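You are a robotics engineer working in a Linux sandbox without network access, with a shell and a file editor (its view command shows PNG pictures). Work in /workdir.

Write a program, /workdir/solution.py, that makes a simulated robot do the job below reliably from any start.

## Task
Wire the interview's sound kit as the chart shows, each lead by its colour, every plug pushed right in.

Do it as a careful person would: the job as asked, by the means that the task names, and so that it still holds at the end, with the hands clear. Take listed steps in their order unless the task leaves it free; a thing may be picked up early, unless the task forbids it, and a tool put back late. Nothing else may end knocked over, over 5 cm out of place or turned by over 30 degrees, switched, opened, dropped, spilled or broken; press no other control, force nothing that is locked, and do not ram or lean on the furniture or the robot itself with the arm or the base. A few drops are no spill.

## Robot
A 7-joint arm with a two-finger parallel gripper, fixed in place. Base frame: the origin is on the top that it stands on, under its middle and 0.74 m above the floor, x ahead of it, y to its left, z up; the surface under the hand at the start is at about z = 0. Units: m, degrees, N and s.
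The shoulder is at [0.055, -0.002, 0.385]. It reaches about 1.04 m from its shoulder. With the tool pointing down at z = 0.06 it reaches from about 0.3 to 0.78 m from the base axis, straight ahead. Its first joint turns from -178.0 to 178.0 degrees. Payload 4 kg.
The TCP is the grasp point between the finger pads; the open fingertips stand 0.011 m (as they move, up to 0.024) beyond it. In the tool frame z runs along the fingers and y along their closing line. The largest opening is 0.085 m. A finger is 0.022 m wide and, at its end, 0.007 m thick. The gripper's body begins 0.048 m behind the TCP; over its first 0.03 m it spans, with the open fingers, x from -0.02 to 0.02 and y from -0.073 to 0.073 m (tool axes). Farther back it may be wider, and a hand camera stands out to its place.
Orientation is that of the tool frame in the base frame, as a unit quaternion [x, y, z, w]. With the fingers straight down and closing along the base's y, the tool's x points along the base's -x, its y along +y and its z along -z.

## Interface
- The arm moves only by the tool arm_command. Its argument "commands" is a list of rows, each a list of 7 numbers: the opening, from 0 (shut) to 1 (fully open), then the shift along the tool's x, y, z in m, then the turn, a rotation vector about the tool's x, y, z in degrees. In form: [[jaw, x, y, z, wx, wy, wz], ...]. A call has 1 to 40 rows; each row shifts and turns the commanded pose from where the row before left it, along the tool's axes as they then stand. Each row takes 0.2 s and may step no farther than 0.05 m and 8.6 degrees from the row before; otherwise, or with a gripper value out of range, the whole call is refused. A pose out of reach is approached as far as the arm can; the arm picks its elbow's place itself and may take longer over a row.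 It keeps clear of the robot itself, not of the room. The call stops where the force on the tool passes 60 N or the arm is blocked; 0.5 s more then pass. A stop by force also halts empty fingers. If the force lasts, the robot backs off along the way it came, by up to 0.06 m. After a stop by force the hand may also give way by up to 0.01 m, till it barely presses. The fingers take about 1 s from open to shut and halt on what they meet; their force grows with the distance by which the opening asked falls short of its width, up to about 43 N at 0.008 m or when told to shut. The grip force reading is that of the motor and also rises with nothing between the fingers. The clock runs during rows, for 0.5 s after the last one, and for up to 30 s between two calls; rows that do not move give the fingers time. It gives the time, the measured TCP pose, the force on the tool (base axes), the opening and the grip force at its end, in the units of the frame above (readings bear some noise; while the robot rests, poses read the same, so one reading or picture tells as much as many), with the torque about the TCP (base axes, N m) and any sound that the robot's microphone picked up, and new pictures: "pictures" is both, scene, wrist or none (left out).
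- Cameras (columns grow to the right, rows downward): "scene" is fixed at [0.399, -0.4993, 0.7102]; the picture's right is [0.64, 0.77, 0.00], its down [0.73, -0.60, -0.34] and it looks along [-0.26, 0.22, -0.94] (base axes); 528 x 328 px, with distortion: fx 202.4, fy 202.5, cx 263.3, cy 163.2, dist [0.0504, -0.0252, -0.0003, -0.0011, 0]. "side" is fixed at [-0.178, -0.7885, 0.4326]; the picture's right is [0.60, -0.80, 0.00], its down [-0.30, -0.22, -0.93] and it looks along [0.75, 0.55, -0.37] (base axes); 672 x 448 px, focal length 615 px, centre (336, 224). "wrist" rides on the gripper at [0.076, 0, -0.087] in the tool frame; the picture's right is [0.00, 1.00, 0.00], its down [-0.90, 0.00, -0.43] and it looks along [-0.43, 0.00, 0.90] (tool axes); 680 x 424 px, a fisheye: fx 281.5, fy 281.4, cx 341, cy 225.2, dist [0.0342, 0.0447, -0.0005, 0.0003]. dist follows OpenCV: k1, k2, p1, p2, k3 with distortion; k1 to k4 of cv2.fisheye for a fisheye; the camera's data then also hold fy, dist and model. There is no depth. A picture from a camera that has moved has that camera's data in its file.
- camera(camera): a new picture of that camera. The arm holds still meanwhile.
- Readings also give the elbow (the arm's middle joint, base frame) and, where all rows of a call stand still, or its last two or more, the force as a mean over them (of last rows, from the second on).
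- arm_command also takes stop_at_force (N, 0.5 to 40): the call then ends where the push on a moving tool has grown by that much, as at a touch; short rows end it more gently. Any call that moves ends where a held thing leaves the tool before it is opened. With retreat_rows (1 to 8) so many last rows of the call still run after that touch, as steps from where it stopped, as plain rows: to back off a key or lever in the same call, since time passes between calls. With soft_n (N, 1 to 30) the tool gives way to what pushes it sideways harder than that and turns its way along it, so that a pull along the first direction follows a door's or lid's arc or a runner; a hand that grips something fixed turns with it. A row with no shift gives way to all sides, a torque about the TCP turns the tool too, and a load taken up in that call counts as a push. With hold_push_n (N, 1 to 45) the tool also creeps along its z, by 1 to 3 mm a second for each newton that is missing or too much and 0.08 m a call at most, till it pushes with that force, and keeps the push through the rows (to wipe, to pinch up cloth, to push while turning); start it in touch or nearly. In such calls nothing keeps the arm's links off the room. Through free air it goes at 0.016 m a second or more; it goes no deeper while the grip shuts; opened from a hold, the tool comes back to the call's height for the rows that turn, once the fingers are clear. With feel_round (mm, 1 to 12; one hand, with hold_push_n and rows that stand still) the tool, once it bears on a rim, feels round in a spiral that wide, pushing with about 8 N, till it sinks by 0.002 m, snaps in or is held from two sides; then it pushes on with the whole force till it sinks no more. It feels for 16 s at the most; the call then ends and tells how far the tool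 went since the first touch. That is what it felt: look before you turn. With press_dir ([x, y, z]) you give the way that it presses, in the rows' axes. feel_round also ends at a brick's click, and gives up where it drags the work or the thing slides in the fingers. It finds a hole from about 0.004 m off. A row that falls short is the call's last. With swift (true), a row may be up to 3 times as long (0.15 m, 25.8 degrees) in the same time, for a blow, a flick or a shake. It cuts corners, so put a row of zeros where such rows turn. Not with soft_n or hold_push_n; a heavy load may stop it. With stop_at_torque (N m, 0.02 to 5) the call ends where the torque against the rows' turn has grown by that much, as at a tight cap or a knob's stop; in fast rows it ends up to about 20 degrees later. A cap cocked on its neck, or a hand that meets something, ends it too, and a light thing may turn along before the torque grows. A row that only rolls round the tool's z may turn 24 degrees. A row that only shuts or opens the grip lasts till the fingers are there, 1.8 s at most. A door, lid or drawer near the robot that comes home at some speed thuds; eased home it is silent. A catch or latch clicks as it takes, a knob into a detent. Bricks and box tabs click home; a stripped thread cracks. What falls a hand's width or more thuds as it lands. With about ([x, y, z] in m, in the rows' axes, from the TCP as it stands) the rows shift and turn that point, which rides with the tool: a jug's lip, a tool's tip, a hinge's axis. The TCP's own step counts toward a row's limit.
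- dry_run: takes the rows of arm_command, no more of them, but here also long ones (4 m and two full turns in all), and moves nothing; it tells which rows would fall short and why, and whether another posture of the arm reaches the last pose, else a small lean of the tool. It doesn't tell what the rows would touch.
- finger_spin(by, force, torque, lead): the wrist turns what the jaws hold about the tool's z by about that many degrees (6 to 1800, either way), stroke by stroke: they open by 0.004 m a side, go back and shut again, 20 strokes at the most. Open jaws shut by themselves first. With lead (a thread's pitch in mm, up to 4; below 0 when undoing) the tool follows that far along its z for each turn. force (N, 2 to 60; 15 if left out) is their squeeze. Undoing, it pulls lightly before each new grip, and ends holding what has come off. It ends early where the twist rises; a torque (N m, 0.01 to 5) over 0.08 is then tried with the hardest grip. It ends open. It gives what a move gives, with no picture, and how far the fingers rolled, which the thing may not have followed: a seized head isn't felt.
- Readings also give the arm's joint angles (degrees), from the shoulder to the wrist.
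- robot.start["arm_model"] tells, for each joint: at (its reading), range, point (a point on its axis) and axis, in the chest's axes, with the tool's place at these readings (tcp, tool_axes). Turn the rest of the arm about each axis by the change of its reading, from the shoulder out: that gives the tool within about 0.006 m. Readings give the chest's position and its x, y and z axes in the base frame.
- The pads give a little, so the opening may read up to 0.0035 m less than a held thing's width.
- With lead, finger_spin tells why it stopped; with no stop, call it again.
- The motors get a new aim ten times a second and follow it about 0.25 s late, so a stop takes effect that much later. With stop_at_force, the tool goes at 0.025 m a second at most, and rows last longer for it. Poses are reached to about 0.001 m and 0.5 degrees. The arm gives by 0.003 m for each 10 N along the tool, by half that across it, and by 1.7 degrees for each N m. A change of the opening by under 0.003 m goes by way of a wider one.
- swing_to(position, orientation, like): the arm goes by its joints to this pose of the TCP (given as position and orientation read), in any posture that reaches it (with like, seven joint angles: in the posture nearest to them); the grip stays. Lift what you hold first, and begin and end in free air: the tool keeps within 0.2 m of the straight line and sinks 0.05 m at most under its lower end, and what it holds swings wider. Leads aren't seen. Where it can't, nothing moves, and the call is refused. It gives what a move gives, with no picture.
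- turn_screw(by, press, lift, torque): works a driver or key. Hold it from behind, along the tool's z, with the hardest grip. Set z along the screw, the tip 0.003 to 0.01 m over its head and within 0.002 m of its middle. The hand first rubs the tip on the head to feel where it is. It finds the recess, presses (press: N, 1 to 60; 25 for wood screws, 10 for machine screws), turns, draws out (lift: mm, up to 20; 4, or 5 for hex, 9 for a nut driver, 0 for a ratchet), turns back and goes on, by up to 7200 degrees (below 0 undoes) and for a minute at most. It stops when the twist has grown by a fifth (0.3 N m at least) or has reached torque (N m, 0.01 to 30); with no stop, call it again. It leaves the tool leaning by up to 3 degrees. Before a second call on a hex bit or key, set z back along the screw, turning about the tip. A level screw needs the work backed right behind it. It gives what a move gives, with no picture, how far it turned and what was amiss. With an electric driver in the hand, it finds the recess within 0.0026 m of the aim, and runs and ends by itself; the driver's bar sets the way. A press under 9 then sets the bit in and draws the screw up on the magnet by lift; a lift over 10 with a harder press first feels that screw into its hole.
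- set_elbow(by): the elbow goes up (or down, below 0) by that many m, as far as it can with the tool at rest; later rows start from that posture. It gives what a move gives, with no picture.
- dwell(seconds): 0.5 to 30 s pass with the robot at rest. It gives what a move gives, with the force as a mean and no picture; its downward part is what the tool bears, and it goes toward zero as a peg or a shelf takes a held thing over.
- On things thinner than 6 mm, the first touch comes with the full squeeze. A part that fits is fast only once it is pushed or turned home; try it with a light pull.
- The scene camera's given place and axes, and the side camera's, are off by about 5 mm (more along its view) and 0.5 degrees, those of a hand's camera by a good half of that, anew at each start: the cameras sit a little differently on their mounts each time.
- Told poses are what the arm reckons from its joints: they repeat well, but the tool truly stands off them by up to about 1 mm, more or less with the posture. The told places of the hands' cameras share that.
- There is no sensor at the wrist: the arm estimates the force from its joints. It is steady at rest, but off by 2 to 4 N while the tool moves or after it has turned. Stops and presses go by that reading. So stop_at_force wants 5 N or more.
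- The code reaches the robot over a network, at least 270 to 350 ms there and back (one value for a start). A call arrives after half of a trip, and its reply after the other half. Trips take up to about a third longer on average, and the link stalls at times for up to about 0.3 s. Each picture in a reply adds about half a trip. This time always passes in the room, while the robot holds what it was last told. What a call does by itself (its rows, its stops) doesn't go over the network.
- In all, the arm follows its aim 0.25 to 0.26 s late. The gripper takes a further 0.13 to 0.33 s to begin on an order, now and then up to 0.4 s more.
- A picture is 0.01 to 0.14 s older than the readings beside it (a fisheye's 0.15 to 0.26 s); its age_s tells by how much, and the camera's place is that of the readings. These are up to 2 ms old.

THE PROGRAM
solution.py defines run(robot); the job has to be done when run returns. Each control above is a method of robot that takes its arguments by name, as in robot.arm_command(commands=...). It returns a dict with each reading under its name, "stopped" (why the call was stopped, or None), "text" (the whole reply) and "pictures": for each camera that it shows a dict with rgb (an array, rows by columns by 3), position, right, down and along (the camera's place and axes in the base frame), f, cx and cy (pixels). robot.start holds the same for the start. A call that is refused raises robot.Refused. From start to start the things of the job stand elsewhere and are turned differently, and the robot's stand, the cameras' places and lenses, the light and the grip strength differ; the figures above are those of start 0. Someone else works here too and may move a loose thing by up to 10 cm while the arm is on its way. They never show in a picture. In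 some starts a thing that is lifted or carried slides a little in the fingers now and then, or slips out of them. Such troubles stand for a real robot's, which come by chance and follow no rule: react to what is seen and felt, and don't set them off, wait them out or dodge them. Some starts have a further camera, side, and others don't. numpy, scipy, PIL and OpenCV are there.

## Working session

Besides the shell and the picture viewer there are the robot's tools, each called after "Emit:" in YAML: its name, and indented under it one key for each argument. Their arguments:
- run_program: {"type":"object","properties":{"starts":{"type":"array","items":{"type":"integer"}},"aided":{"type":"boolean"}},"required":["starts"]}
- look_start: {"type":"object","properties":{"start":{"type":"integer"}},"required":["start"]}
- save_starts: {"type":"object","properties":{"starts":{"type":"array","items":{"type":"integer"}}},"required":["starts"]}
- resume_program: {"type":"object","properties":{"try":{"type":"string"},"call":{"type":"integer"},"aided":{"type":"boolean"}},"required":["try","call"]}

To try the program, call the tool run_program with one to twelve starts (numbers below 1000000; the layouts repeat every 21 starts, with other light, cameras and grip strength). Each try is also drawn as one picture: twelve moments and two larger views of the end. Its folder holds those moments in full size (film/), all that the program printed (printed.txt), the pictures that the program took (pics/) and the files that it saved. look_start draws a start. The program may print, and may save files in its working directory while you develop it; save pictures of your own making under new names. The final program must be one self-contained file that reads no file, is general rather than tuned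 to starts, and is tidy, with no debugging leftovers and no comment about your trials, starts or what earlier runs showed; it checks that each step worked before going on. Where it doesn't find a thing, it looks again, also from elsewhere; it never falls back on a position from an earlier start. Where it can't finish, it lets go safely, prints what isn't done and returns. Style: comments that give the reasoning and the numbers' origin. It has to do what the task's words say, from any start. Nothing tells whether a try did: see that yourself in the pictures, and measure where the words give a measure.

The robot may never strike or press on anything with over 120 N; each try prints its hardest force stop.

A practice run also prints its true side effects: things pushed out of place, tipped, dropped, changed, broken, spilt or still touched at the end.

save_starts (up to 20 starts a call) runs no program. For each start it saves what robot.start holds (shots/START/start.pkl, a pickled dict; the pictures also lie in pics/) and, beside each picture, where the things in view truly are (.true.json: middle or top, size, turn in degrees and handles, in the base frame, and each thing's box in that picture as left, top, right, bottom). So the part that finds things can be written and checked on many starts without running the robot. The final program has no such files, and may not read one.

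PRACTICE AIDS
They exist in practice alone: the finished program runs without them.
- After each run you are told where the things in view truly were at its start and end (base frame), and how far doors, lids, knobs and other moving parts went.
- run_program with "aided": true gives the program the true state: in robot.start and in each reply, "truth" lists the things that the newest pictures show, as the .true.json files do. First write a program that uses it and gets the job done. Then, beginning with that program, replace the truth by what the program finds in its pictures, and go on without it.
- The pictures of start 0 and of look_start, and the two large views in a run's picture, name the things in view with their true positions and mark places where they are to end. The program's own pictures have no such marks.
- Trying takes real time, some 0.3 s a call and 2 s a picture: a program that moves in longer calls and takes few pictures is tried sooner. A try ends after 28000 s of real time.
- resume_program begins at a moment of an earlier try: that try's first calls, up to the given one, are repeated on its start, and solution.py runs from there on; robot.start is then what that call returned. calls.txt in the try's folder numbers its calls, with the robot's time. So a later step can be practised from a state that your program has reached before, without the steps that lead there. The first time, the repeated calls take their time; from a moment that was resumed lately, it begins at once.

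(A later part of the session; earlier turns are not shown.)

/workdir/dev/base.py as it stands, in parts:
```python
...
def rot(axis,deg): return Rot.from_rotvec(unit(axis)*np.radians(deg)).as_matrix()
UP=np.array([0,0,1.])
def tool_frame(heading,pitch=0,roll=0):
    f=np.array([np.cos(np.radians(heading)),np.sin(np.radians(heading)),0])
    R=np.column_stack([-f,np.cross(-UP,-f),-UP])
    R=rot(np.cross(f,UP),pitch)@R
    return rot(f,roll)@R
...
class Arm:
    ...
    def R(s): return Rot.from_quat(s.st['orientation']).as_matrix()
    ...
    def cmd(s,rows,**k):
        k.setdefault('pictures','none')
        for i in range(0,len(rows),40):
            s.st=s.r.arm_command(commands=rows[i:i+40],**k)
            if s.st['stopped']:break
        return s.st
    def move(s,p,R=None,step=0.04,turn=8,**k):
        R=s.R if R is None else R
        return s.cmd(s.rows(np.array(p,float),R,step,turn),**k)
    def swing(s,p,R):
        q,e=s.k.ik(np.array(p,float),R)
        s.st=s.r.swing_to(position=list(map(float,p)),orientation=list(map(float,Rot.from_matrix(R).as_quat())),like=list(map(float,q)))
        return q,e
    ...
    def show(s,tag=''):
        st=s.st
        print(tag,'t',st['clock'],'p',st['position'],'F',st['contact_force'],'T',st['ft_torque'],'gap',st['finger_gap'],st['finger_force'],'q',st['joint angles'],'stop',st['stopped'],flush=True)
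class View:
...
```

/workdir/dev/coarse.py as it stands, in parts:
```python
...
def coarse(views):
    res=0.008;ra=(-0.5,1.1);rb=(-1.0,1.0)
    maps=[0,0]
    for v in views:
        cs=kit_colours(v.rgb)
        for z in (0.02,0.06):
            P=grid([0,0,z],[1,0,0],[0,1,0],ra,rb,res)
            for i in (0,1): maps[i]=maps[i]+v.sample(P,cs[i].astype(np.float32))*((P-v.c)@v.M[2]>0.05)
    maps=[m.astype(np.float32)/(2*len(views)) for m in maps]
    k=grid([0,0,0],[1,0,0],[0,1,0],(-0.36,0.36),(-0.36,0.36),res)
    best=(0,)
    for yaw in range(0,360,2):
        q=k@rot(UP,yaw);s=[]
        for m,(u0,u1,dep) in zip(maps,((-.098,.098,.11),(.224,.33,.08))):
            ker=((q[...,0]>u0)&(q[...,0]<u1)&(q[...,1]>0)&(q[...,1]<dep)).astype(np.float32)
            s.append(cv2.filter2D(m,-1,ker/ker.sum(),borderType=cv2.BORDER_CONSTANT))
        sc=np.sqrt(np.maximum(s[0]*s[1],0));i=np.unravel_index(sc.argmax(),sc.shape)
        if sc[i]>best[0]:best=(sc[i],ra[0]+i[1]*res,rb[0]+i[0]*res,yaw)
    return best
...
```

View /workdir/dev/m1.png

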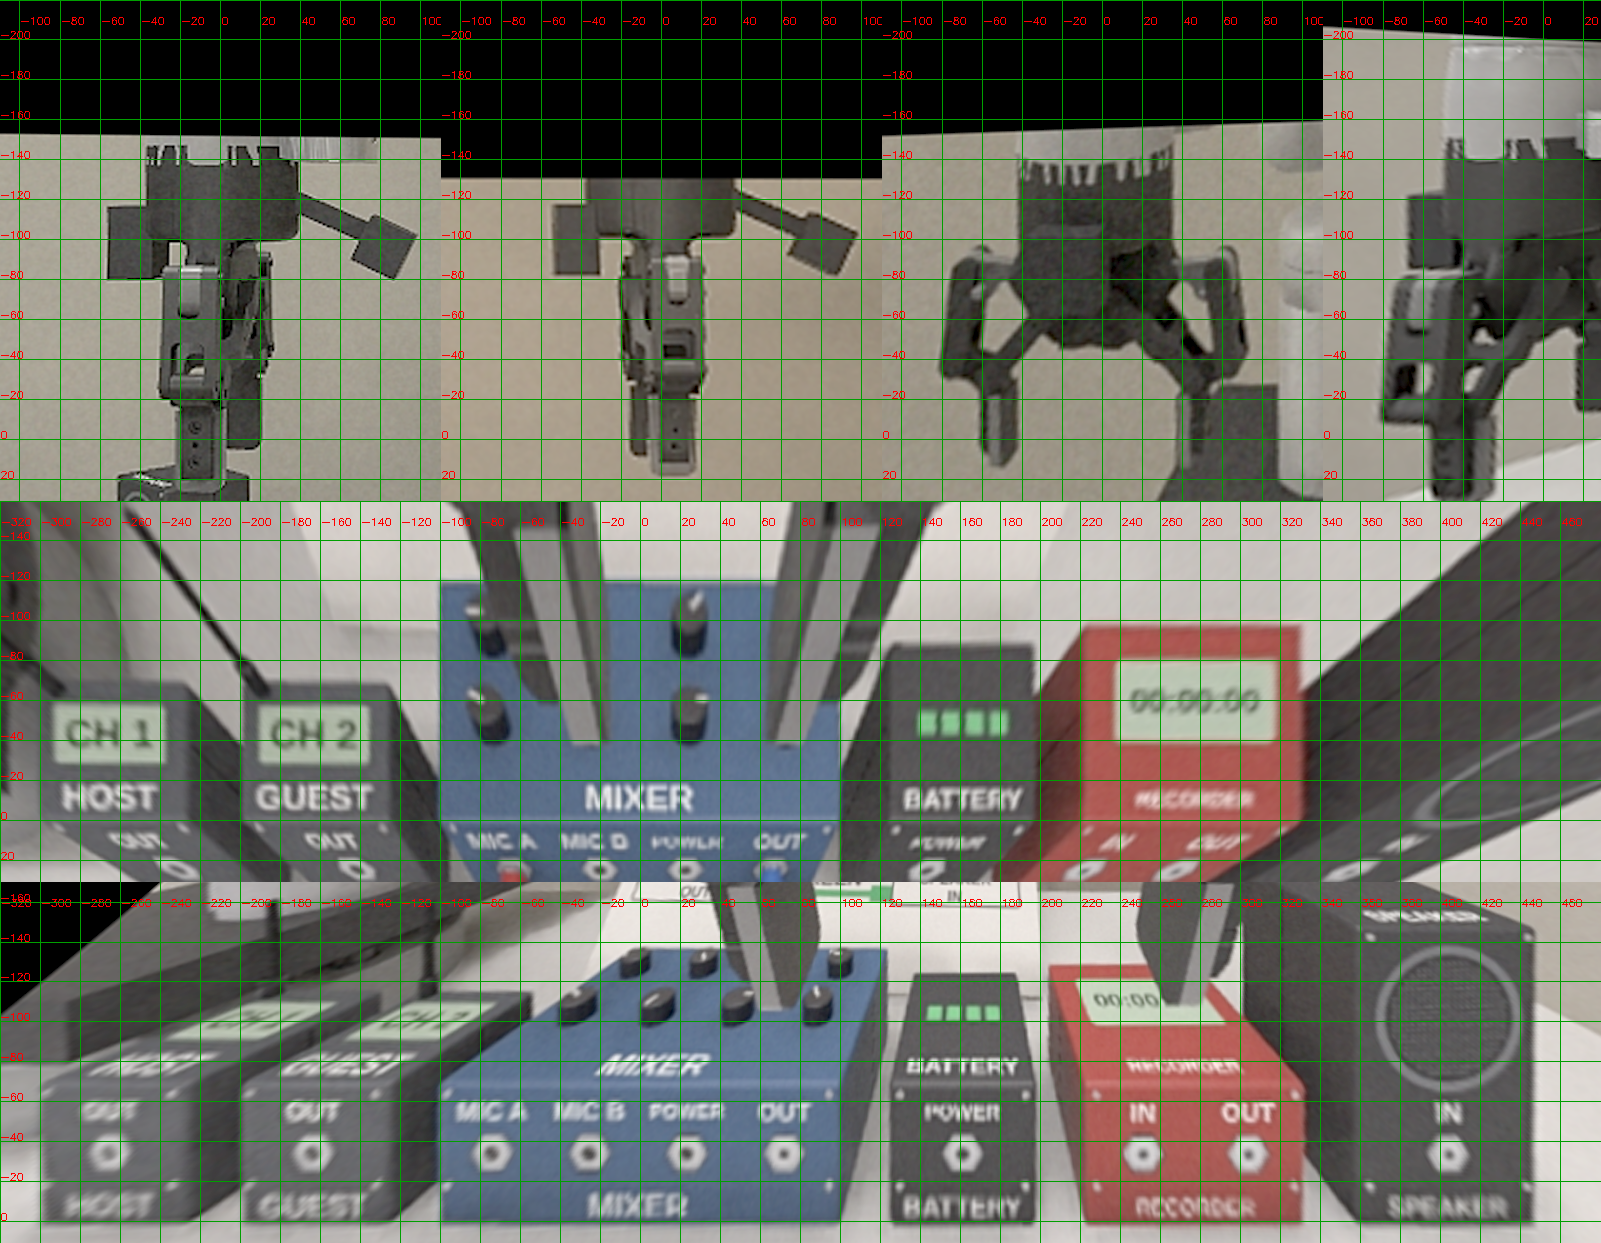

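```bash
cd /workdir; sed -i 's/res=0.008;ra/res=0.014;ra/; s/range(0,360,2)/range(0,360,3)/' dev/coarse.py; cat > solution.py <<'E'
import sys,os,time,pickle
sys.path.insert(0,'/workdir/dev')
from base import *
from coarse import coarse
def run(robot):
    a=Arm(robot)
    b=coarse([View(p) for p in robot.start['pictures'].values()]);print('COARSE',[float(x) for x in b])
    K=rot(UP,b[3]);o=np.array([b[1],b[2],0])
    first=True
    for u,v,z,h,pi,ro in [(0,-.15,.22,0,0,0),(-.16,-.15,.22,0,0,0),(.16,-.15,.22,0,0,0),(.3,-.15,.22,0,0,10),
        (.28,-.1,.12,0,20,15),(.12,-.1,.12,0,25,0),(-.04,-.1,.12,0,25,0),(-.2,-.1,.12,0,25,0),(-.08,-.1,.12,-35,20,0),(.08,-.1,.12,35,20,0),(0,-.12,.09,0,40,0),(0,-.07,.13,0,0,0)]:
        p=o+K@[u,v,z];R=tool_frame(b[3]+90+h,pi,-ro)
        if first: a.swing(p,R);first=False;a.move(p,R)
        else: a.move(p,R)
        a.cmd([[1,0,0,0,0,0,0]]*2,pictures='wrist');a.show()
        print('err',np.round(a.p-p,4),np.round(Rot.from_matrix(a.R@R.T).as_rotvec(degrees=True),2))
E
```

```text
(no output)
```

Emit:
run_program:
  starts: [0,3,4,14,16,30]

```text
start 0: the program ran to its end; ended at 48 s after 25 calls; force stops 0; side effects: none; picture: runs/005_start0/film.png
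truly, at the start (base frame, m): red lead middle [0.236, -0.363, 0.003]; red plug middle [0.226, -0.244, 0.007], turned -10.0 degrees; red plug middle [0.285, -0.254, 0.007], turned -10.0 degrees; yellow lead middle [0.357, -0.326, 0.003]; yellow plug middle [0.364, -0.206, 0.007], turned -18.0 degrees; yellow plug middle [0.421, -0.225, 0.007], turned -18.0 degrees; black lead middle [0.54, -0.308, 0.002]; black plug middle [0.493, -0.208, 0.006], turned 9.0 degrees; black plug middle [0.553, -0.198, 0.006], turned 9.0 degrees; blue lead middle [0.644, -0.4, 0.002]; blue plug middle [0.6, -0.297, 0.006], turned 7.0 degrees; blue plug middle [0.66, -0.29, 0.006], turned 7.0 degrees; green lead middle [0.894, -0.302, 0.002]; green plug middle [0.818, -0.22, 0.006], turned 27.0 degrees; green plug middle [0.871, -0.192, 0.006], turned 27.0 degrees
truly, at the end (base frame, m): red lead middle [0.236, -0.363, 0.003]; red plug middle [0.226, -0.244, 0.007], turned -10.0 degrees; red plug middle [0.285, -0.254, 0.007], turned -10.0 degrees; yellow lead middle [0.357, -0.326, 0.003]; yellow plug middle [0.364, -0.206, 0.007], turned -18.0 degrees; yellow plug middle [0.421, -0.225, 0.007], turned -18.0 degrees; black lead middle [0.54, -0.308, 0.002]; black plug middle [0.493, -0.208, 0.006], turned 9.0 degrees; black plug middle [0.553, -0.198, 0.006], turned 9.0 degrees; blue lead middle [0.644, -0.4, 0.002]; blue plug middle [0.6, -0.297, 0.006], turned 7.0 degrees; blue plug middle [0.66, -0.29, 0.006], turned 7.0 degrees; green lead middle [0.894, -0.302, 0.002]; green plug middle [0.818, -0.22, 0.006], turned 27.0 degrees; green plug middle [0.871, -0.192, 0.006], turned 27.0 degrees; wiring chart middle [0.456, 0.119, 0.133], turned -2.0 degrees
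COARSE [0.6012583374977112, 0.43800000000000006, -0.118, 351.0]
 t 7.7 p [0.4144, -0.2658, 0.2199] F [-5.5, 0.2, -3.3] T [-0.35, -0.55, 0.16] gap 0.0852 0.2 q [-38.0, 30.8, -1.4, 102.9, 1.1, 46.2, -62.9] stop None
err [-0.0001  0.0004 -0.0001] [-0.09 -0.07  0.08]
 t 10.9 p [0.2568, -0.2411, 0.2202] F [-4.3, 2.0, -1.1] T [-0.53, -0.45, 0.13] gap 0.0852 0.1 q [-50.6, 18.0, 0.4, 126.4, -0.1, 36.0, -48.4] stop None
err [0.0003 0.     0.0002] [ 0.26  0.22 -0.41]
 t 16.3 p [0.5727, -0.2905, 0.2206] F [-4.0, 1.9, -2.1] T [-0.55, -0.42, 0.32] gap 0.0852 0.0 q [-29.1, 47.1, 1.0, 69.5, -0.6, 63.4, -68.9] stop None
err [0.0001 0.0007 0.0006] [-0.24  0.1  -0.01]
 t 19.5 p [0.7108, -0.3132, 0.2211] F [-5.1, 1.4, -1.8] T [-0.43, -0.48, 0.2] gap 0.0852 0.0 q [-27.1, 60.1, 0.5, 42.6, -4.3, 67.9, -70.3] stop None
err [-0.     -0.0001  0.0011] [ 0.28 -0.11  0.15]
 t 22.6 p [0.6995, -0.2607, 0.1198] F [-5.6, 0.2, -1.4] T [-0.32, -0.7, 0.17] gap 0.0852 0.0 q [-38.7, 66.2, -14.7, 55.6, -13.6, 54.5, -55.5] stop None
err [ 0.0006 -0.0001 -0.0002] [-0.15 -0.38  0.03]
 t 25.9 p [0.541, -0.2352, 0.1205] F [-4.9, -0.3, -0.2] T [-0.17, -0.44, -0.18] gap 0.0852 0.1 q [-44.8, 58.3, -12.2, 74.4, -13.4, 60.7, -54.3] stop None
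err [0.0001 0.0003 0.0005] [ 0.08  0.06 -0.29]
 t 29.5 p [0.383, -0.2109, 0.1208] F [-6.2, -1.4, -0.9] T [-0.1, -0.52, -0.06] gap 0.0852 0.1 q [-57.7, 47.5, -14.3, 104.3, -12.4, 45.7, -42.5] stop None
err [ 0.0002 -0.0004  0.0008] [0.01 0.37 0.2 ]
 t 32.8 p [0.225, -0.186, 0.1195] F [-5.9, 0.9, -1.9] T [-0.2, -0.5, 0.07] gap 0.0852 0.0 q [-76.0, 41.5, -14.3, 125.8, -8.4, 34.2, -27.6] stop None
err [ 0.0002 -0.0005 -0.0005] [-0.28 -0.02  0.19]
 t 36.1 p [0.3427, -0.204, 0.1205] F [-4.5, -0.9, -1.4] T [-0.07, -0.51, -0.06] gap 0.0852 0.1 q [-63.7, 40.0, -13.8, 124.7, -30.7, 22.5, -52.1] stop None
err [-0.0006  0.0003  0.0005] [ 0.54 -0.04 -0.  ]
 t 40.3 p [0.5011, -0.2299, 0.1201] F [-8.5, 0.9, -1.5] T [-0.41, -0.94, -0.1] gap 0.0852 0.0 q [-40.7, 57.2, -13.6, 74.9, 1.1, 65.5, -33.2] stop None
err [-0.0003 -0.0006  0.0001] [-0.19 -0.05 -0.11]
 t 43.9 p [0.4198, -0.2367, 0.0904] F [-6.5, -0.9, -1.6] T [0.19, -0.43, -0.47] gap 0.0852 0.2 q [-62.0, 62.7, -16.2, 84.5, -15.9, 62.9, -37.0] stop None
err [ 0.0006 -0.0002  0.0004] [-0.12  0.02  0.2 ]
 t 47.3 p [0.4269, -0.1876, 0.1295] F [-5.7, 1.1, -2.3] T [-0.35, -0.66, 0.32] gap 0.0852 0.1 q [-24.2, 38.3, 4.3, 113.0, -5.4, 29.0, -67.0] stop None
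err [-0.0001 -0.0005 -0.0005] [-0.07  0.09 -0.24]

start 3: the program ran to its end; ended at 54 s after 25 calls; force stops 0; side effects: none; picture: runs/005_start3/film.png
truly, at the start (base frame, m): red lead middle [0.315, -0.43, 0.003]; red plug middle [0.287, -0.313, 0.007], turned 0.0 degrees; red plug middle [0.352, -0.315, 0.007], turned -4.0 degrees; yellow lead middle [0.284, -0.319, 0.003]; yellow plug middle [0.277, -0.199, 0.007], turned -8.0 degrees; yellow plug middle [0.335, -0.21, 0.007], turned -10.0 degrees; black lead middle [0.4, -0.329, 0.002]; black plug middle [0.402, -0.217, 0.006], turned -19.0 degrees; black plug middle [0.459, -0.237, 0.006], turned -19.0 degrees; blue lead middle [0.648, -0.319, 0.002]; blue plug middle [0.644, -0.207, 0.006], turned -14.0 degrees; blue plug middle [0.702, -0.221, 0.006], turned -14.0 degrees; green lead middle [0.776, -0.399, 0.002]; green plug middle [0.752, -0.289, 0.006], turned -3.0 degrees; green plug middle [0.812, -0.292, 0.006], turned -3.0 degrees; wiring chart middle [0.395, 0.113, 0.133], turned -2.0 degrees
truly, at the end (base frame, m): red lead middle [0.315, -0.43, 0.003]; red plug middle [0.287, -0.313, 0.007], turned 0.0 degrees; red plug middle [0.352, -0.315, 0.007], turned -4.0 degrees; yellow lead middle [0.284, -0.319, 0.003]; yellow plug middle [0.277, -0.199, 0.007], turned -8.0 degrees; yellow plug middle [0.335, -0.21, 0.007], turned -10.0 degrees; black lead middle [0.4, -0.329, 0.002]; black plug middle [0.402, -0.217, 0.006], turned -19.0 degrees; black plug middle [0.459, -0.237, 0.006], turned -19.0 degrees; blue lead middle [0.648, -0.319, 0.002]; blue plug middle [0.644, -0.207, 0.006], turned -14.0 degrees; blue plug middle [0.702, -0.221, 0.006], turned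 -14.0 degrees; green lead middle [0.776, -0.399, 0.002]; green plug middle [0.752, -0.289, 0.006], turned -3.0 degrees; green plug middle [0.812, -0.292, 0.006], turned -3.0 degrees; wiring chart middle [0.395, 0.113, 0.133], turned -2.0 degrees
COARSE [0.6423977613449097, 0.43800000000000006, -0.132, 357.0]
 t 15.4 p [0.43, -0.2819, 0.22] F [2.0, 0.2, 0.1] T [-0.16, 0.39, -0.05] gap 0.0853 0.0 q [-37.8, 33.1, -0.2, 98.3, -0.3, 48.6, -55.4] stop None
err [-0.0001 -0.0001  0.    ] [ 0.32 -0.17 -0.24]
 t 18.6 p [0.2704, -0.2732, 0.2198] F [3.9, 1.2, -1.1] T [-0.4, 0.82, -0.12] gap 0.0853 0.1 q [-52.5, 21.1, 0.0, 121.0, 0.2, 37.9, -40.9] stop None
err [ 0.      0.0002 -0.0002] [-0.08  0.08 -0.24]
 t 22.5 p [0.5893, -0.2889, 0.2205] F [1.7, 2.4, -0.1] T [-0.42, 0.41, -0.11] gap 0.0853 0.1 q [-28.3, 48.7, 0.8, 66.2, -0.5, 64.8, -63.7] stop None
err [-0.0006  0.0013  0.0005] [-0.33 -0.15  0.25]
 t 25.5 p [0.7306, -0.298, 0.2206] F [0.9, 1.4, -0.5] T [-0.42, 0.29, -0.04] gap 0.0853 0.2 q [-26.2, 63.0, -1.9, 36.4, -2.4, 71.6, -66.8] stop None
err [ 0.0009 -0.0005  0.0006] [0.18 0.17 0.09]
 t 28.5 p [0.7119, -0.2463, 0.1196] F [4.5, 2.5, -1.3] T [-0.46, 0.76, 0.09] gap 0.0853 0.1 q [-36.4, 68.7, -14.0, 49.1, -13.4, 60.3, -52.7] stop None
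err [-0.0005  0.0002 -0.0004] [ 0.14  0.05 -0.21]
 t 33.1 p [0.553, -0.2383, 0.1199] F [2.9, 2.4, -1.6] T [-0.5, 0.54, 0.17] gap 0.0853 0.0 q [-43.4, 60.9, -12.8, 68.2, -10.8, 65.9, -51.5] stop None
err [ 0.0004 -0.0002 -0.0001] [ 0.26 -0.1   0.07]
 t 36.4 p [0.3925, -0.2299, 0.1194] F [3.2, 1.3, -1.4] T [-0.17, 0.61, 0.18] gap 0.0853 0.1 q [-56.5, 49.5, -13.6, 98.3, -9.7, 50.6, -39.6] stop None
err [-0.0003 -0.0001 -0.0006] [-0.23  0.08  0.03]
 t 39.6 p [0.2337, -0.221, 0.1196] F [3.6, 1.3, -1.5] T [-0.22, 0.68, 0.16] gap 0.0853 0.0 q [-73.6, 43.2, -12.5, 117.8, -5.4, 41.4, -25.4] stop None
err [ 0.0007  0.0004 -0.0004] [-0.15  0.16  0.05]
 t 42.8 p [0.3523, -0.2283, 0.121] F [1.8, 1.5, 0.0] T [-0.38, 0.41, 0.11] gap 0.0853 0.2 q [-62.2, 41.3, -11.0, 118.3, -26.3, 28.9, -50.4] stop None
err [-0.0006 -0.0006  0.001 ] [ 0.19 -0.43  0.05]
 t 46.9 p [0.5127, -0.2364, 0.1193] F [3.2, 3.5, -1.8] T [-0.66, 0.69, 0.07] gap 0.0853 0.0 q [-39.4, 59.3, -13.7, 69.9, 3.0, 69.4, -29.2] stop None
err [ 0.     -0.0004 -0.0007] [-0.17 -0.01 -0.06]
 t 50.4 p [0.4318, -0.2515, 0.0906] F [4.4, 2.0, -1.4] T [-0.34, 0.74, 0.45] gap 0.0853 0.0 q [-59.3, 65.3, -15.3, 76.3, -13.5, 70.0, -35.7] stop None
err [0.0001 0.0003 0.0006] [0.05 0.03 0.08]
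 t 54.0 p [0.4347, -0.202, 0.1296] F [4.3, -0.7, -1.4] T [-0.02, 0.77, -0.02] gap 0.0853 0.0 q [-26.8, 39.3, 2.4, 110.2, -2.9, 30.7, -62.0] stop None
err [ 0.0004 -0.0001 -0.0004] [ 0.    0.16 -0.08]

start 4: the program ran to its end; ended at 52 s after 25 calls; force stops 0; side effects: none; picture: runs/005_start4/film.png
truly, at the start (base frame, m): red lead middle [0.407, -0.12, 0.003]; red plug middle [0.288, -0.103, 0.007], turned 67.0 degrees; red plug middle [0.311, -0.048, 0.007], turned 67.0 degrees; yellow lead middle [0.536, -0.009, 0.003]; yellow plug middle [0.438, 0.061, 0.007], turned 40.0 degrees; yellow plug middle [0.484, 0.1, 0.007], turned 40.0 degrees; black lead middle [0.668, 0.161, 0.002]; black plug middle [0.558, 0.155, 0.006], turned 75.0 degrees; black plug middle [0.572, 0.214, 0.006], turned 77.0 degrees; blue lead middle [0.72, 0.139, 0.004]; blue plug middle [0.662, 0.236, 0.007], turned 20.0 degrees; blue plug middle [0.719, 0.25, 0.006], turned 15.0 degrees; green lead middle [0.829, 0.31, 0.002]; green plug middle [0.755, 0.394, 0.006], turned 26.0 degrees; green plug middle [0.809, 0.42, 0.006], turned 26.0 degrees; wiring chart middle [0.315, 0.4, 0.133], turned 43.0 degrees
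truly, at the end (base frame, m): red lead middle [0.407, -0.12, 0.003]; red plug middle [0.288, -0.103, 0.007], turned 67.0 degrees; red plug middle [0.311, -0.048, 0.007], turned 67.0 degrees; yellow lead middle [0.536, -0.009, 0.003]; yellow plug middle [0.438, 0.061, 0.007], turned 40.0 degrees; yellow plug middle [0.484, 0.1, 0.007], turned 40.0 degrees; black lead middle [0.668, 0.161, 0.002]; black plug middle [0.558, 0.155, 0.006], turned 75.0 degrees; black plug middle [0.572, 0.214, 0.006], turned 77.0 degrees; blue lead middle [0.72, 0.139, 0.004]; blue plug middle [0.662, 0.236, 0.007], turned 20.0 degrees; blue plug middle [0.719, 0.25, 0.006], turned 15.0 degrees; green lead middle [0.829, 0.31, 0.002]; green plug middle [0.755, 0.394, 0.006], turned 26.0 degrees; green plug middle [0.809, 0.42, 0.006], turned 26.0 degrees; wiring chart middle [0.315, 0.4, 0.133], turned 43.0 degrees
COARSE [0.588819146156311, 0.45200000000000007, 0.18999999999999995, 42.0]
 t 14.6 p [0.5522, 0.0795, 0.2195] F [-5.4, -1.9, 6.0] T [0.14, -1.22, 0.12] gap 0.0851 0.0 q [10.1, 36.5, 1.5, 91.7, -0.9, 51.7, -56.6] stop None
err [-0.0002  0.001  -0.0005] [-0.2  -0.16 -0.26]
 t 17.8 p [0.433, -0.029, 0.2194] F [-5.5, -4.1, 5.4] T [0.48, -1.1, 0.06] gap 0.0851 0.0 q [-3.3, 23.8, 1.7, 116.1, -0.9, 39.9, -42.2] stop None
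err [-0.0005 -0.0005 -0.0006] [-0.09 -0.21  0.2 ]
 t 21.8 p [0.672, 0.185, 0.2195] F [-5.1, -3.8, 4.7] T [0.46, -1.11, 0.05] gap 0.0851 0.1 q [17.3, 54.4, 1.7, 54.3, -1.6, 71.5, -63.8] stop None
err [ 0.0007 -0.0006 -0.0005] [ 0.09  0.21 -0.01]
 t 25.1 p [0.7758, 0.279, 0.221] F [-6.0, -2.5, 3.6] T [0.2, -1.28, 0.03] gap 0.0851 0.1 q [19.7, 74.6, 1.1, 10.1, -5.1, 86.2, -67.5] stop None
err [ 0.0005 -0.0003  0.001 ] [0.11 0.13 0.03]
 t 28.4 p [0.7278, 0.3028, 0.1196] F [-4.1, -3.4, 3.2] T [0.24, -0.95, -0.17] gap 0.0851 0.0 q [11.6, 74.9, -10.7, 33.6, -15.3, 69.0, -54.2] stop None
err [ 0.0008 -0.0002 -0.0004] [ 0.   -0.15  0.05]
 t 31.7 p [0.6074, 0.196, 0.1201] F [-5.6, -3.4, 4.1] T [0.22, -1.22, -0.3] gap 0.0851 0.1 q [5.0, 64.4, -9.0, 58.5, -13.6, 71.5, -52.1] stop None
err [-0.0007  0.      0.0001] [-0.03  0.07 -0.23]
 t 34.8 p [0.4892, 0.0893, 0.1199] F [-5.3, -3.2, 3.8] T [0.15, -1.23, -0.22] gap 0.0851 0.1 q [-7.6, 51.7, -10.9, 91.5, -12.2, 54.8, -40.1] stop None
err [ 0.      0.0004 -0.0001] [-0.03  0.07 -0.23]
 t 38.0 p [0.3706, -0.0189, 0.12] F [-4.9, -3.0, 4.8] T [0.09, -1.22, -0.28] gap 0.0851 0.0 q [-23.1, 44.4, -9.7, 112.7, -9.2, 44.9, -25.0] stop None
err [ 0.0003 -0.0008  0.    ] [-0.03  0.02  0.39]
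 t 41.1 p [0.4596, 0.0614, 0.1201] F [-4.8, -1.6, 2.7] T [0.1, -0.99, -0.18] gap 0.0851 0.0 q [-11.2, 42.5, -7.1, 113.1, -28.6, 32.0, -52.1] stop None
err [ 0.0001 -0.0008  0.0001] [ 0.01 -0.28 -0.3 ]
 t 45.1 p [0.578, 0.1699, 0.1199] F [-5.2, -3.8, 5.4] T [0.34, -1.33, -0.11] gap 0.0851 0.1 q [8.3, 63.1, -11.5, 59.9, 1.1, 75.2, -28.6] stop None
err [-0.0004  0.0007 -0.0001] [ 0.02 -0.07 -0.06]
 t 48.4 p [0.5326, 0.1013, 0.0903] F [-4.7, -3.1, 4.5] T [0.02, -1.11, -0.52] gap 0.0851 0.1 q [-10.4, 67.9, -12.6, 67.9, -16.0, 75.0, -36.8] stop None
err [0.0003 0.0005 0.0003] [-0.03  0.01  0.33]
 t 51.6 p [0.499, 0.1374, 0.1299] F [-4.7, -2.5, 4.9] T [0.23, -1.12, 0.14] gap 0.0851 0.1 q [19.7, 41.9, 3.8, 103.3, -4.6, 35.1, -60.9] stop None
err [ 0.0002 -0.0006 -0.0001] [0.09 0.21 0.1 ]

start 14: the program ran to its end; ended at 53 s after 25 calls; force stops 0; side effects: none; picture: runs/005_start14/film.png
truly, at the start (base frame, m): red lead middle [0.347, -0.131, 0.003]; red plug middle [0.254, -0.056, 0.007], turned 37.0 degrees; red plug middle [0.302, -0.02, 0.007], turned 37.0 degrees; yellow lead middle [0.508, 0.057, 0.003]; yellow plug middle [0.403, 0.113, 0.007], turned 49.0 degrees; yellow plug middle [0.442, 0.159, 0.007], turned 46.0 degrees; black lead middle [0.564, 0.118, 0.002]; black plug middle [0.484, 0.195, 0.006], turned 29.0 degrees; black plug middle [0.536, 0.224, 0.006], turned 30.0 degrees; blue lead middle [0.685, 0.084, 0.002]; blue plug middle [0.612, 0.169, 0.006], turned 24.0 degrees; blue plug middle [0.667, 0.194, 0.006], turned 24.0 degrees; green lead middle [0.839, 0.167, -0.001]; green plug middle [0.75, 0.235, 0.006], turned 38.0 degrees; green plug middle [0.798, 0.271, 0.006], turned 38.0 degrees; wiring chart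 middle [0.278, 0.436, 0.133], turned 48.0 degrees
truly, at the end (base frame, m): red lead middle [0.347, -0.131, 0.003]; red plug middle [0.254, -0.056, 0.007], turned 37.0 degrees; red plug middle [0.302, -0.02, 0.007], turned 37.0 degrees; yellow lead middle [0.508, 0.057, 0.003]; yellow plug middle [0.403, 0.113, 0.007], turned 49.0 degrees; yellow plug middle [0.442, 0.159, 0.007], turned 46.0 degrees; black lead middle [0.564, 0.118, 0.002]; black plug middle [0.484, 0.195, 0.006], turned 29.0 degrees; black plug middle [0.536, 0.224, 0.006], turned 30.0 degrees; blue lead middle [0.685, 0.084, 0.002]; blue plug middle [0.612, 0.169, 0.006], turned 24.0 degrees; blue plug middle [0.667, 0.194, 0.006], turned 24.0 degrees; green lead middle [0.839, 0.167, -0.001]; green plug middle [0.75, 0.235, 0.006], turned 38.0 degrees; green plug middle [0.798, 0.271, 0.006], turned 38.0 degrees; wiring chart middle [0.278, 0.436, 0.133], turned 48.0 degrees
COARSE [0.6264483332633972, 0.41000000000000003, 0.21799999999999997, 42.0]
 t 15.2 p [0.5107, 0.1069, 0.2203] F [-0.4, 1.1, 1.3] T [-0.36, -0.55, -0.07] gap 0.0853 0.1 q [14.5, 32.8, 1.9, 98.8, -1.3, 48.5, -60.3] stop None
err [0.0003 0.0004 0.0003] [-0.06  0.15 -0.26]
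 t 18.4 p [0.3909, -0.0011, 0.2187] F [-0.4, 0.5, 1.7] T [-0.03, -0.6, -0.08] gap 0.0853 0.1 q [1.5, 19.8, 2.5, 123.6, -1.5, 36.6, -46.2] stop None
err [-0.0006 -0.0006 -0.0013] [ 0.1  -0.05 -0.16]
 t 22.4 p [0.6277, 0.2141, 0.2211] F [-1.2, 0.9, 0.9] T [-0.24, -0.67, -0.05] gap 0.0853 0.1 q [21.3, 49.2, 1.7, 65.1, -1.5, 65.5, -67.3] stop None
err [-0.0016  0.0005  0.0011] [ 0.16 -0.2   0.2 ]
 t 25.6 p [0.7327, 0.3069, 0.2196] F [0.7, 1.8, 1.1] T [-0.43, -0.46, 0.01] gap 0.0853 0.0 q [23.5, 63.7, 1.2, 34.8, -4.3, 72.0, -69.8] stop None
err [-0.0006 -0.0004 -0.0004] [-0.15 -0.14  0.15]
 t 28.6 p [0.6858, 0.3319, 0.1202] F [0.3, 0.7, 0.3] T [-0.29, -0.57, 0.05] gap 0.0853 0.2 q [13.4, 68.8, -11.8, 48.4, -15.7, 59.3, -55.3] stop None
err [0.0008 0.0009 0.0002] [ 0.11 -0.1  -0.36]
 t 31.9 p [0.5664, 0.2228, 0.1208] F [-0.2, 0.3, -0.2] T [-0.22, -0.54, -0.02] gap 0.0853 0.1 q [6.1, 60.6, -11.8, 68.7, -12.9, 64.7, -54.0] stop None
err [ 0.0003 -0.0012  0.0008] [0.19 0.31 0.25]
 t 35.1 p [0.4473, 0.1172, 0.1202] F [-0.4, 0.2, -0.1] T [-0.16, -0.6, 0.0] gap 0.0853 0.0 q [-5.7, 48.5, -12.8, 100.6, -12.9, 48.0, -41.8] stop None
err [0.0001 0.0003 0.0002] [-0.42 -0.18  0.2 ]
 t 38.3 p [0.3276, 0.01, 0.1207] F [-0.7, -0.4, 0.2] T [-0.01, -0.73, 0.06] gap 0.0853 0.2 q [-22.6, 42.0, -11.9, 122.0, -10.4, 37.8, -26.5] stop None
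err [-0.0007  0.0001  0.0007] [ 0.04  0.16 -0.12]
 t 41.6 p [0.4174, 0.0905, 0.1199] F [0.1, -0.1, -0.4] T [-0.21, -0.66, 0.0] gap 0.0853 0.1 q [-10.3, 40.6, -10.8, 121.1, -31.2, 25.3, -52.0] stop None
err [-0.0001  0.0003 -0.0001] [0.17 0.01 0.  ]
 t 45.6 p [0.5367, 0.1967, 0.1193] F [-0.2, 0.2, 0.4] T [-0.19, -0.63, -0.03] gap 0.0853 0.1 q [10.7, 59.3, -12.1, 69.6, 0.3, 68.9, -32.2] stop None
err [ 0.0003 -0.0005 -0.0007] [-0.26 -0.02 -0.37]
 t 49.0 p [0.4912, 0.1285, 0.0899] F [-0.3, 0.6, 0.5] T [-0.23, -0.6, 0.2] gap 0.0853 0.0 q [-9.5, 64.1, -13.8, 79.4, -17.5, 66.8, -36.3] stop None
err [ 0.0009 -0.0003 -0.0001] [0.13 0.1  0.27]
 t 52.4 p [0.4561, 0.1664, 0.1297] F [-0.6, 0.9, 1.2] T [-0.15, -0.69, -0.02] gap 0.0853 0.0 q [25.2, 39.5, 4.0, 109.7, -5.6, 30.9, -65.4] stop None
err [-0.0007  0.0004 -0.0003] [ 0.26  0.01 -0.16]

start 16: the program ran to its end; ended at 51 s after 25 calls; force stops 0; side effects: none; picture: runs/005_start16/film.png
truly, at the start (base frame, m): red lead middle [0.412, -0.063, 0.003]; red plug middle [0.314, 0.006, 0.007], turned 40.0 degrees; red plug middle [0.359, 0.045, 0.007], turned 40.0 degrees; yellow lead middle [0.548, 0.05, 0.003]; yellow plug middle [0.43, 0.074, 0.007], turned 65.0 degrees; yellow plug middle [0.456, 0.127, 0.007], turned 60.0 degrees; black lead middle [0.629, 0.084, 0.004]; black plug middle [0.542, 0.149, 0.006], turned 40.0 degrees; black plug middle [0.589, 0.189, 0.006], turned 31.0 degrees; blue lead middle [0.601, 0.174, 0.002]; blue plug middle [0.502, 0.222, 0.006], turned 42.0 degrees; blue plug middle [0.539, 0.27, 0.006], turned 49.0 degrees; green lead middle [0.758, 0.251, 0.002]; green plug middle [0.666, 0.314, 0.006], turned 40.0 degrees; green plug middle [0.712, 0.353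, 0.006], turned 40.0 degrees; wiring chart middle [0.258, 0.419, 0.133], turned 47.0 degrees
truly, at the end (base frame, m): red lead middle [0.412, -0.063, 0.003]; red plug middle [0.314, 0.006, 0.007], turned 40.0 degrees; red plug middle [0.359, 0.045, 0.007], turned 40.0 degrees; yellow lead middle [0.548, 0.05, 0.003]; yellow plug middle [0.43, 0.074, 0.007], turned 65.0 degrees; yellow plug middle [0.456, 0.127, 0.007], turned 60.0 degrees; black lead middle [0.629, 0.084, 0.004]; black plug middle [0.542, 0.149, 0.006], turned 40.0 degrees; black plug middle [0.589, 0.189, 0.006], turned 31.0 degrees; blue lead middle [0.601, 0.174, 0.002]; blue plug middle [0.502, 0.222, 0.006], turned 42.0 degrees; blue plug middle [0.539, 0.27, 0.006], turned 49.0 degrees; green lead middle [0.758, 0.251, 0.002]; green plug middle [0.666, 0.314, 0.006], turned 40.0 degrees; green plug middle [0.712, 0.353, 0.006], turned 40.0 degrees; wiring chart middle [0.258, 0.419, 0.133], turned 47.0 degrees
COARSE [0.639859676361084, 0.41000000000000003, 0.21799999999999997, 42.0]
 t 14.7 p [0.5102, 0.1066, 0.2203] F [1.1, 0.1, -1.4] T [0.13, 0.56, -0.06] gap 0.0852 0.1 q [14.4, 32.7, 2.0, 98.9, -1.6, 48.4, -59.8] stop None
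err [-0.0002  0.0001  0.0003] [ 0.05  0.1  -0.05]
 t 17.7 p [0.3919, -0.0006, 0.2194] F [0.7, -0.8, -2.0] T [0.19, 0.33, -0.25] gap 0.0852 0.1 q [2.0, 19.8, 2.8, 123.5, -1.3, 36.6, -46.3] stop None
err [ 0.0004 -0.0001 -0.0006] [-0.14 -0.31  0.1 ]
 t 21.5 p [0.6298, 0.2128, 0.2192] F [1.6, -0.8, -2.1] T [0.23, 0.68, -0.25] gap 0.0852 0.1 q [21.2, 49.7, 1.8, 64.3, -1.6, 66.0, -67.3] stop None
err [ 0.0005 -0.0008 -0.0008] [0.05 0.1  0.1 ]
 t 24.7 p [0.7335, 0.3073, 0.2201] F [1.2, -0.8, -1.2] T [0.19, 0.49, -0.02] gap 0.0852 0.0 q [23.4, 64.1, 1.3, 33.7, -4.5, 73.0, -69.9] stop None
err [0.0002 0.     0.0001] [-0.16  0.12  0.16]
 t 27.6 p [0.6853, 0.3318, 0.1202] F [1.5, -1.5, -0.8] T [0.51, 0.55, -0.19] gap 0.0852 0.1 q [13.2, 68.6, -12.0, 48.9, -15.8, 58.8, -54.9] stop None
err [0.0003 0.0008 0.0002] [ 0.33 -0.21 -0.28]
 t 30.8 p [0.5662, 0.2236, 0.1203] F [1.2, -1.2, -1.5] T [0.64, 0.64, -0.32] gap 0.0852 0.1 q [6.4, 60.5, -11.6, 68.7, -12.8, 64.5, -54.4] stop None
err [ 0.0001 -0.0004  0.0003] [-0.1   0.32  0.08]
 t 34.0 p [0.4465, 0.1173, 0.1198] F [0.7, -1.4, -1.2] T [0.53, 0.43, -0.31] gap 0.0852 0.0 q [-6.0, 48.4, -12.9, 101.0, -13.1, 47.5, -41.7] stop None
err [-0.0007  0.0004 -0.0002] [-0.24 -0.26  0.06]
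 t 37.0 p [0.3278, 0.0101, 0.1195] F [1.6, -1.6, -1.2] T [0.47, 0.58, -0.15] gap 0.0852 0.1 q [-22.7, 42.2, -12.0, 122.0, -10.3, 37.6, -26.4] stop None
err [-0.0005  0.0002 -0.0005] [ 0.11 -0.02 -0.  ]
 t 40.2 p [0.4182, 0.0898, 0.12] F [-0.1, -1.0, -1.0] T [0.27, 0.24, -0.12] gap 0.0852 0.1 q [-10.1, 40.6, -10.5, 120.7, -31.0, 25.8, -52.5] stop None
err [ 0.0007 -0.0004  0.    ] [ 0.06  0.26 -0.04]
 t 44.2 p [0.536, 0.1972, 0.1209] F [0.7, -1.6, -0.9] T [0.43, 0.51, -0.46] gap 0.0852 0.1 q [10.4, 58.9, -12.5, 70.2, 0.4, 68.4, -31.8] stop None
err [-0.0004 -0.      0.0009] [ 0.11 -0.31 -0.08]
 t 47.6 p [0.4911, 0.1293, 0.0897] F [0.2, -1.2, -1.7] T [0.7, 0.45, -0.52] gap 0.0852 0.1 q [-9.5, 64.1, -13.9, 79.5, -17.4, 66.6, -36.4] stop None
err [ 0.0008  0.0005 -0.0003] [ 0.04 -0.09  0.24]
 t 50.9 p [0.4569, 0.166, 0.1302] F [2.1, -0.9, -2.0] T [0.32, 0.67, -0.17] gap 0.0852 0.0 q [26.4, 39.6, 5.3, 109.3, -6.0, 31.5, -65.5] stop None
err [0.0001 0.     0.0002] [-0.36  0.04 -0.26]

start 30: the program ran to its end; ended at 55 s after 25 calls; force stops 0; side effects: none; picture: runs/005_start30/film.png
truly, at the start (base frame, m): red lead middle [0.504, -0.158, 0.004]; red plug middle [0.383, -0.153, 0.007], turned 75.0 degrees; red plug middle [0.4, -0.102, 0.007], turned 73.0 degrees; yellow lead middle [0.544, -0.113, 0.003]; yellow plug middle [0.441, -0.056, 0.007], turned 46.0 degrees; yellow plug middle [0.476, -0.014, 0.007], turned 48.0 degrees; black lead middle [0.651, 0.057, 0.004]; black plug middle [0.536, 0.06, 0.006], turned 74.0 degrees; black plug middle [0.566, 0.128, 0.007], turned 68.0 degrees; blue lead middle [0.655, 0.073, 0.005]; blue plug middle [0.602, 0.176, 0.006], turned 13.0 degrees; blue plug middle [0.669, 0.182, 0.006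], turned 6.0 degrees; green lead middle [0.82, 0.231, 0.002]; green plug middle [0.711, 0.258, 0.006], turned 61.0 degrees; green plug middle [0.741, 0.311, 0.006], turned 61.0 degrees; wiring chart middle [0.349, 0.367, 0.133], turned 47.0 degrees
truly, at the end (base frame, m): red lead middle [0.504, -0.158, 0.004]; red plug middle [0.383, -0.153, 0.007], turned 75.0 degrees; red plug middle [0.4, -0.102, 0.007], turned 73.0 degrees; yellow lead middle [0.544, -0.113, 0.003]; yellow plug middle [0.441, -0.056, 0.007], turned 46.0 degrees; yellow plug middle [0.476, -0.014, 0.007], turned 48.0 degrees; black lead middle [0.651, 0.057, 0.004]; black plug middle [0.536, 0.06, 0.006], turned 74.0 degrees; black plug middle [0.566, 0.128, 0.007], turned 68.0 degrees; blue lead middle [0.655, 0.073, 0.005]; blue plug middle [0.602, 0.176, 0.006], turned 13.0 degrees; blue plug middle [0.669, 0.182, 0.006], turned 6.0 degrees; green lead middle [0.82, 0.231, 0.002]; green plug middle [0.711, 0.258, 0.006], turned 61.0 degrees; green plug middle [0.741, 0.311, 0.006], turned 61.0 degrees; wiring chart middle [0.349, 0.367, 0.133], turned 47.0 degrees
COARSE [0.6172542572021484, 0.494, 0.14800000000000013, 45.0]
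 t 14.2 p [0.6001, 0.0419, 0.2201] F [-0.5, -1.5, -2.7] T [0.16, -0.35, -0.2] gap 0.0853 0.0 q [4.8, 41.3, 1.0, 81.8, -0.9, 56.9, -48.5] stop None
err [ 0.     -0.      0.0001] [ 0.11 -0.04  0.08]
 t 17.5 p [0.4869, -0.0709, 0.2208] F [-0.8, -0.9, -0.4] T [0.05, -0.48, -0.23] gap 0.0853 0.2 q [-8.5, 29.7, 1.3, 104.8, -0.5, 45.6, -35.0] stop None
err [-0.      0.0003  0.0008] [-0.36  0.03  0.08]
 t 21.3 p [0.7137, 0.1547, 0.2196] F [-1.3, -0.8, -3.7] T [0.07, -0.42, -0.2] gap 0.0853 0.0 q [14.1, 60.0, 2.9, 42.2, -2.7, 77.9, -57.0] stop None
err [ 0.0005 -0.0004 -0.0004] [ 0.11 -0.04 -0.03]
 t 24.7 p [0.7811, 0.2233, 0.2195] F [0.6, 1.0, -4.4] T [-0.28, -0.18, -0.18] gap 0.0853 0.0 q [15.8, 78.2, 2.9, 1.5, -6.3, 94.1, -61.2] stop None
err [-0.0311 -0.0308 -0.0005] [-2.08  2.04 -0.12]
 t 29.0 p [0.761, 0.2751, 0.1201] F [-1.5, -2.5, -2.9] T [0.41, -0.49, -0.41] gap 0.0853 0.0 q [11.4, 88.0, -6.1, 1.8, -18.5, 88.8, -53.9] stop None
err [-0.0017 -0.0002  0.0001] [-0.18 -0.5  -0.23]
 t 33.8 p [0.6521, 0.1619, 0.1205] F [-0.8, 0.3, -3.2] T [0.04, -0.29, -0.21] gap 0.0853 0.1 q [4.8, 71.5, -2.5, 40.9, -17.2, 84.6, -46.4] stop None
err [ 0.0025 -0.0002  0.0005] [0.48 0.29 0.36]
 t 37.1 p [0.5362, 0.0501, 0.1203] F [-0.4, -0.1, -1.7] T [0.09, -0.29, -0.24] gap 0.0853 0.0 q [-5.7, 55.7, -2.4, 79.2, -15.5, 65.2, -32.3] stop None
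err [-0.0002  0.0011  0.0003] [-0.15  0.09 -0.37]
 t 40.4 p [0.4237, -0.0646, 0.1203] F [0.0, -1.5, -0.5] T [0.11, -0.22, -0.26] gap 0.0853 0.0 q [-19.5, 48.2, -0.8, 99.2, -12.0, 55.9, -17.1] stop None
err [ 0.0004 -0.0005  0.0003] [0.01 0.09 0.34]
 t 43.6 p [0.5079, 0.0205, 0.1205] F [-2.4, 0.3, -3.7] T [0.0, -0.6, -0.28] gap 0.0853 0.0 q [-8.8, 46.0, 2.2, 101.4, -29.9, 43.6, -45.9] stop None
err [-0.0002 -0.0002  0.0005] [-0.3  -0.18 -0.23]
 t 47.7 p [0.6217, 0.1338, 0.1204] F [1.5, -0.6, -0.9] T [0.12, 0.0, -0.37] gap 0.0853 0.1 q [8.4, 68.0, -3.5, 46.9, -3.8, 83.9, -19.2] stop None
err [ 0.0004 -0.0001  0.0004] [ 0.34 -0.03  0.04]
 t 51.2 p [0.5791, 0.0632, 0.0899] F [-0.7, -0.6, -1.3] T [0.14, -0.21, -0.4] gap 0.0853 0.1 q [-8.5, 74.1, -4.9, 49.7, -19.1, 89.0, -33.0] stop None
err [ 0.0002  0.0001 -0.0001] [-0.    0.08  0.24]
 t 54.7 p [0.5429, 0.0988, 0.1298] F [0.7, 2.3, -1.3] T [-0.31, -0.26, -0.22] gap 0.0853 0.1 q [16.8, 44.8, 8.3, 96.4, -8.8, 39.7, -49.4] stop None
err [-0.0006  0.0003 -0.0002] [-0.27  0.24 -0.39]
```

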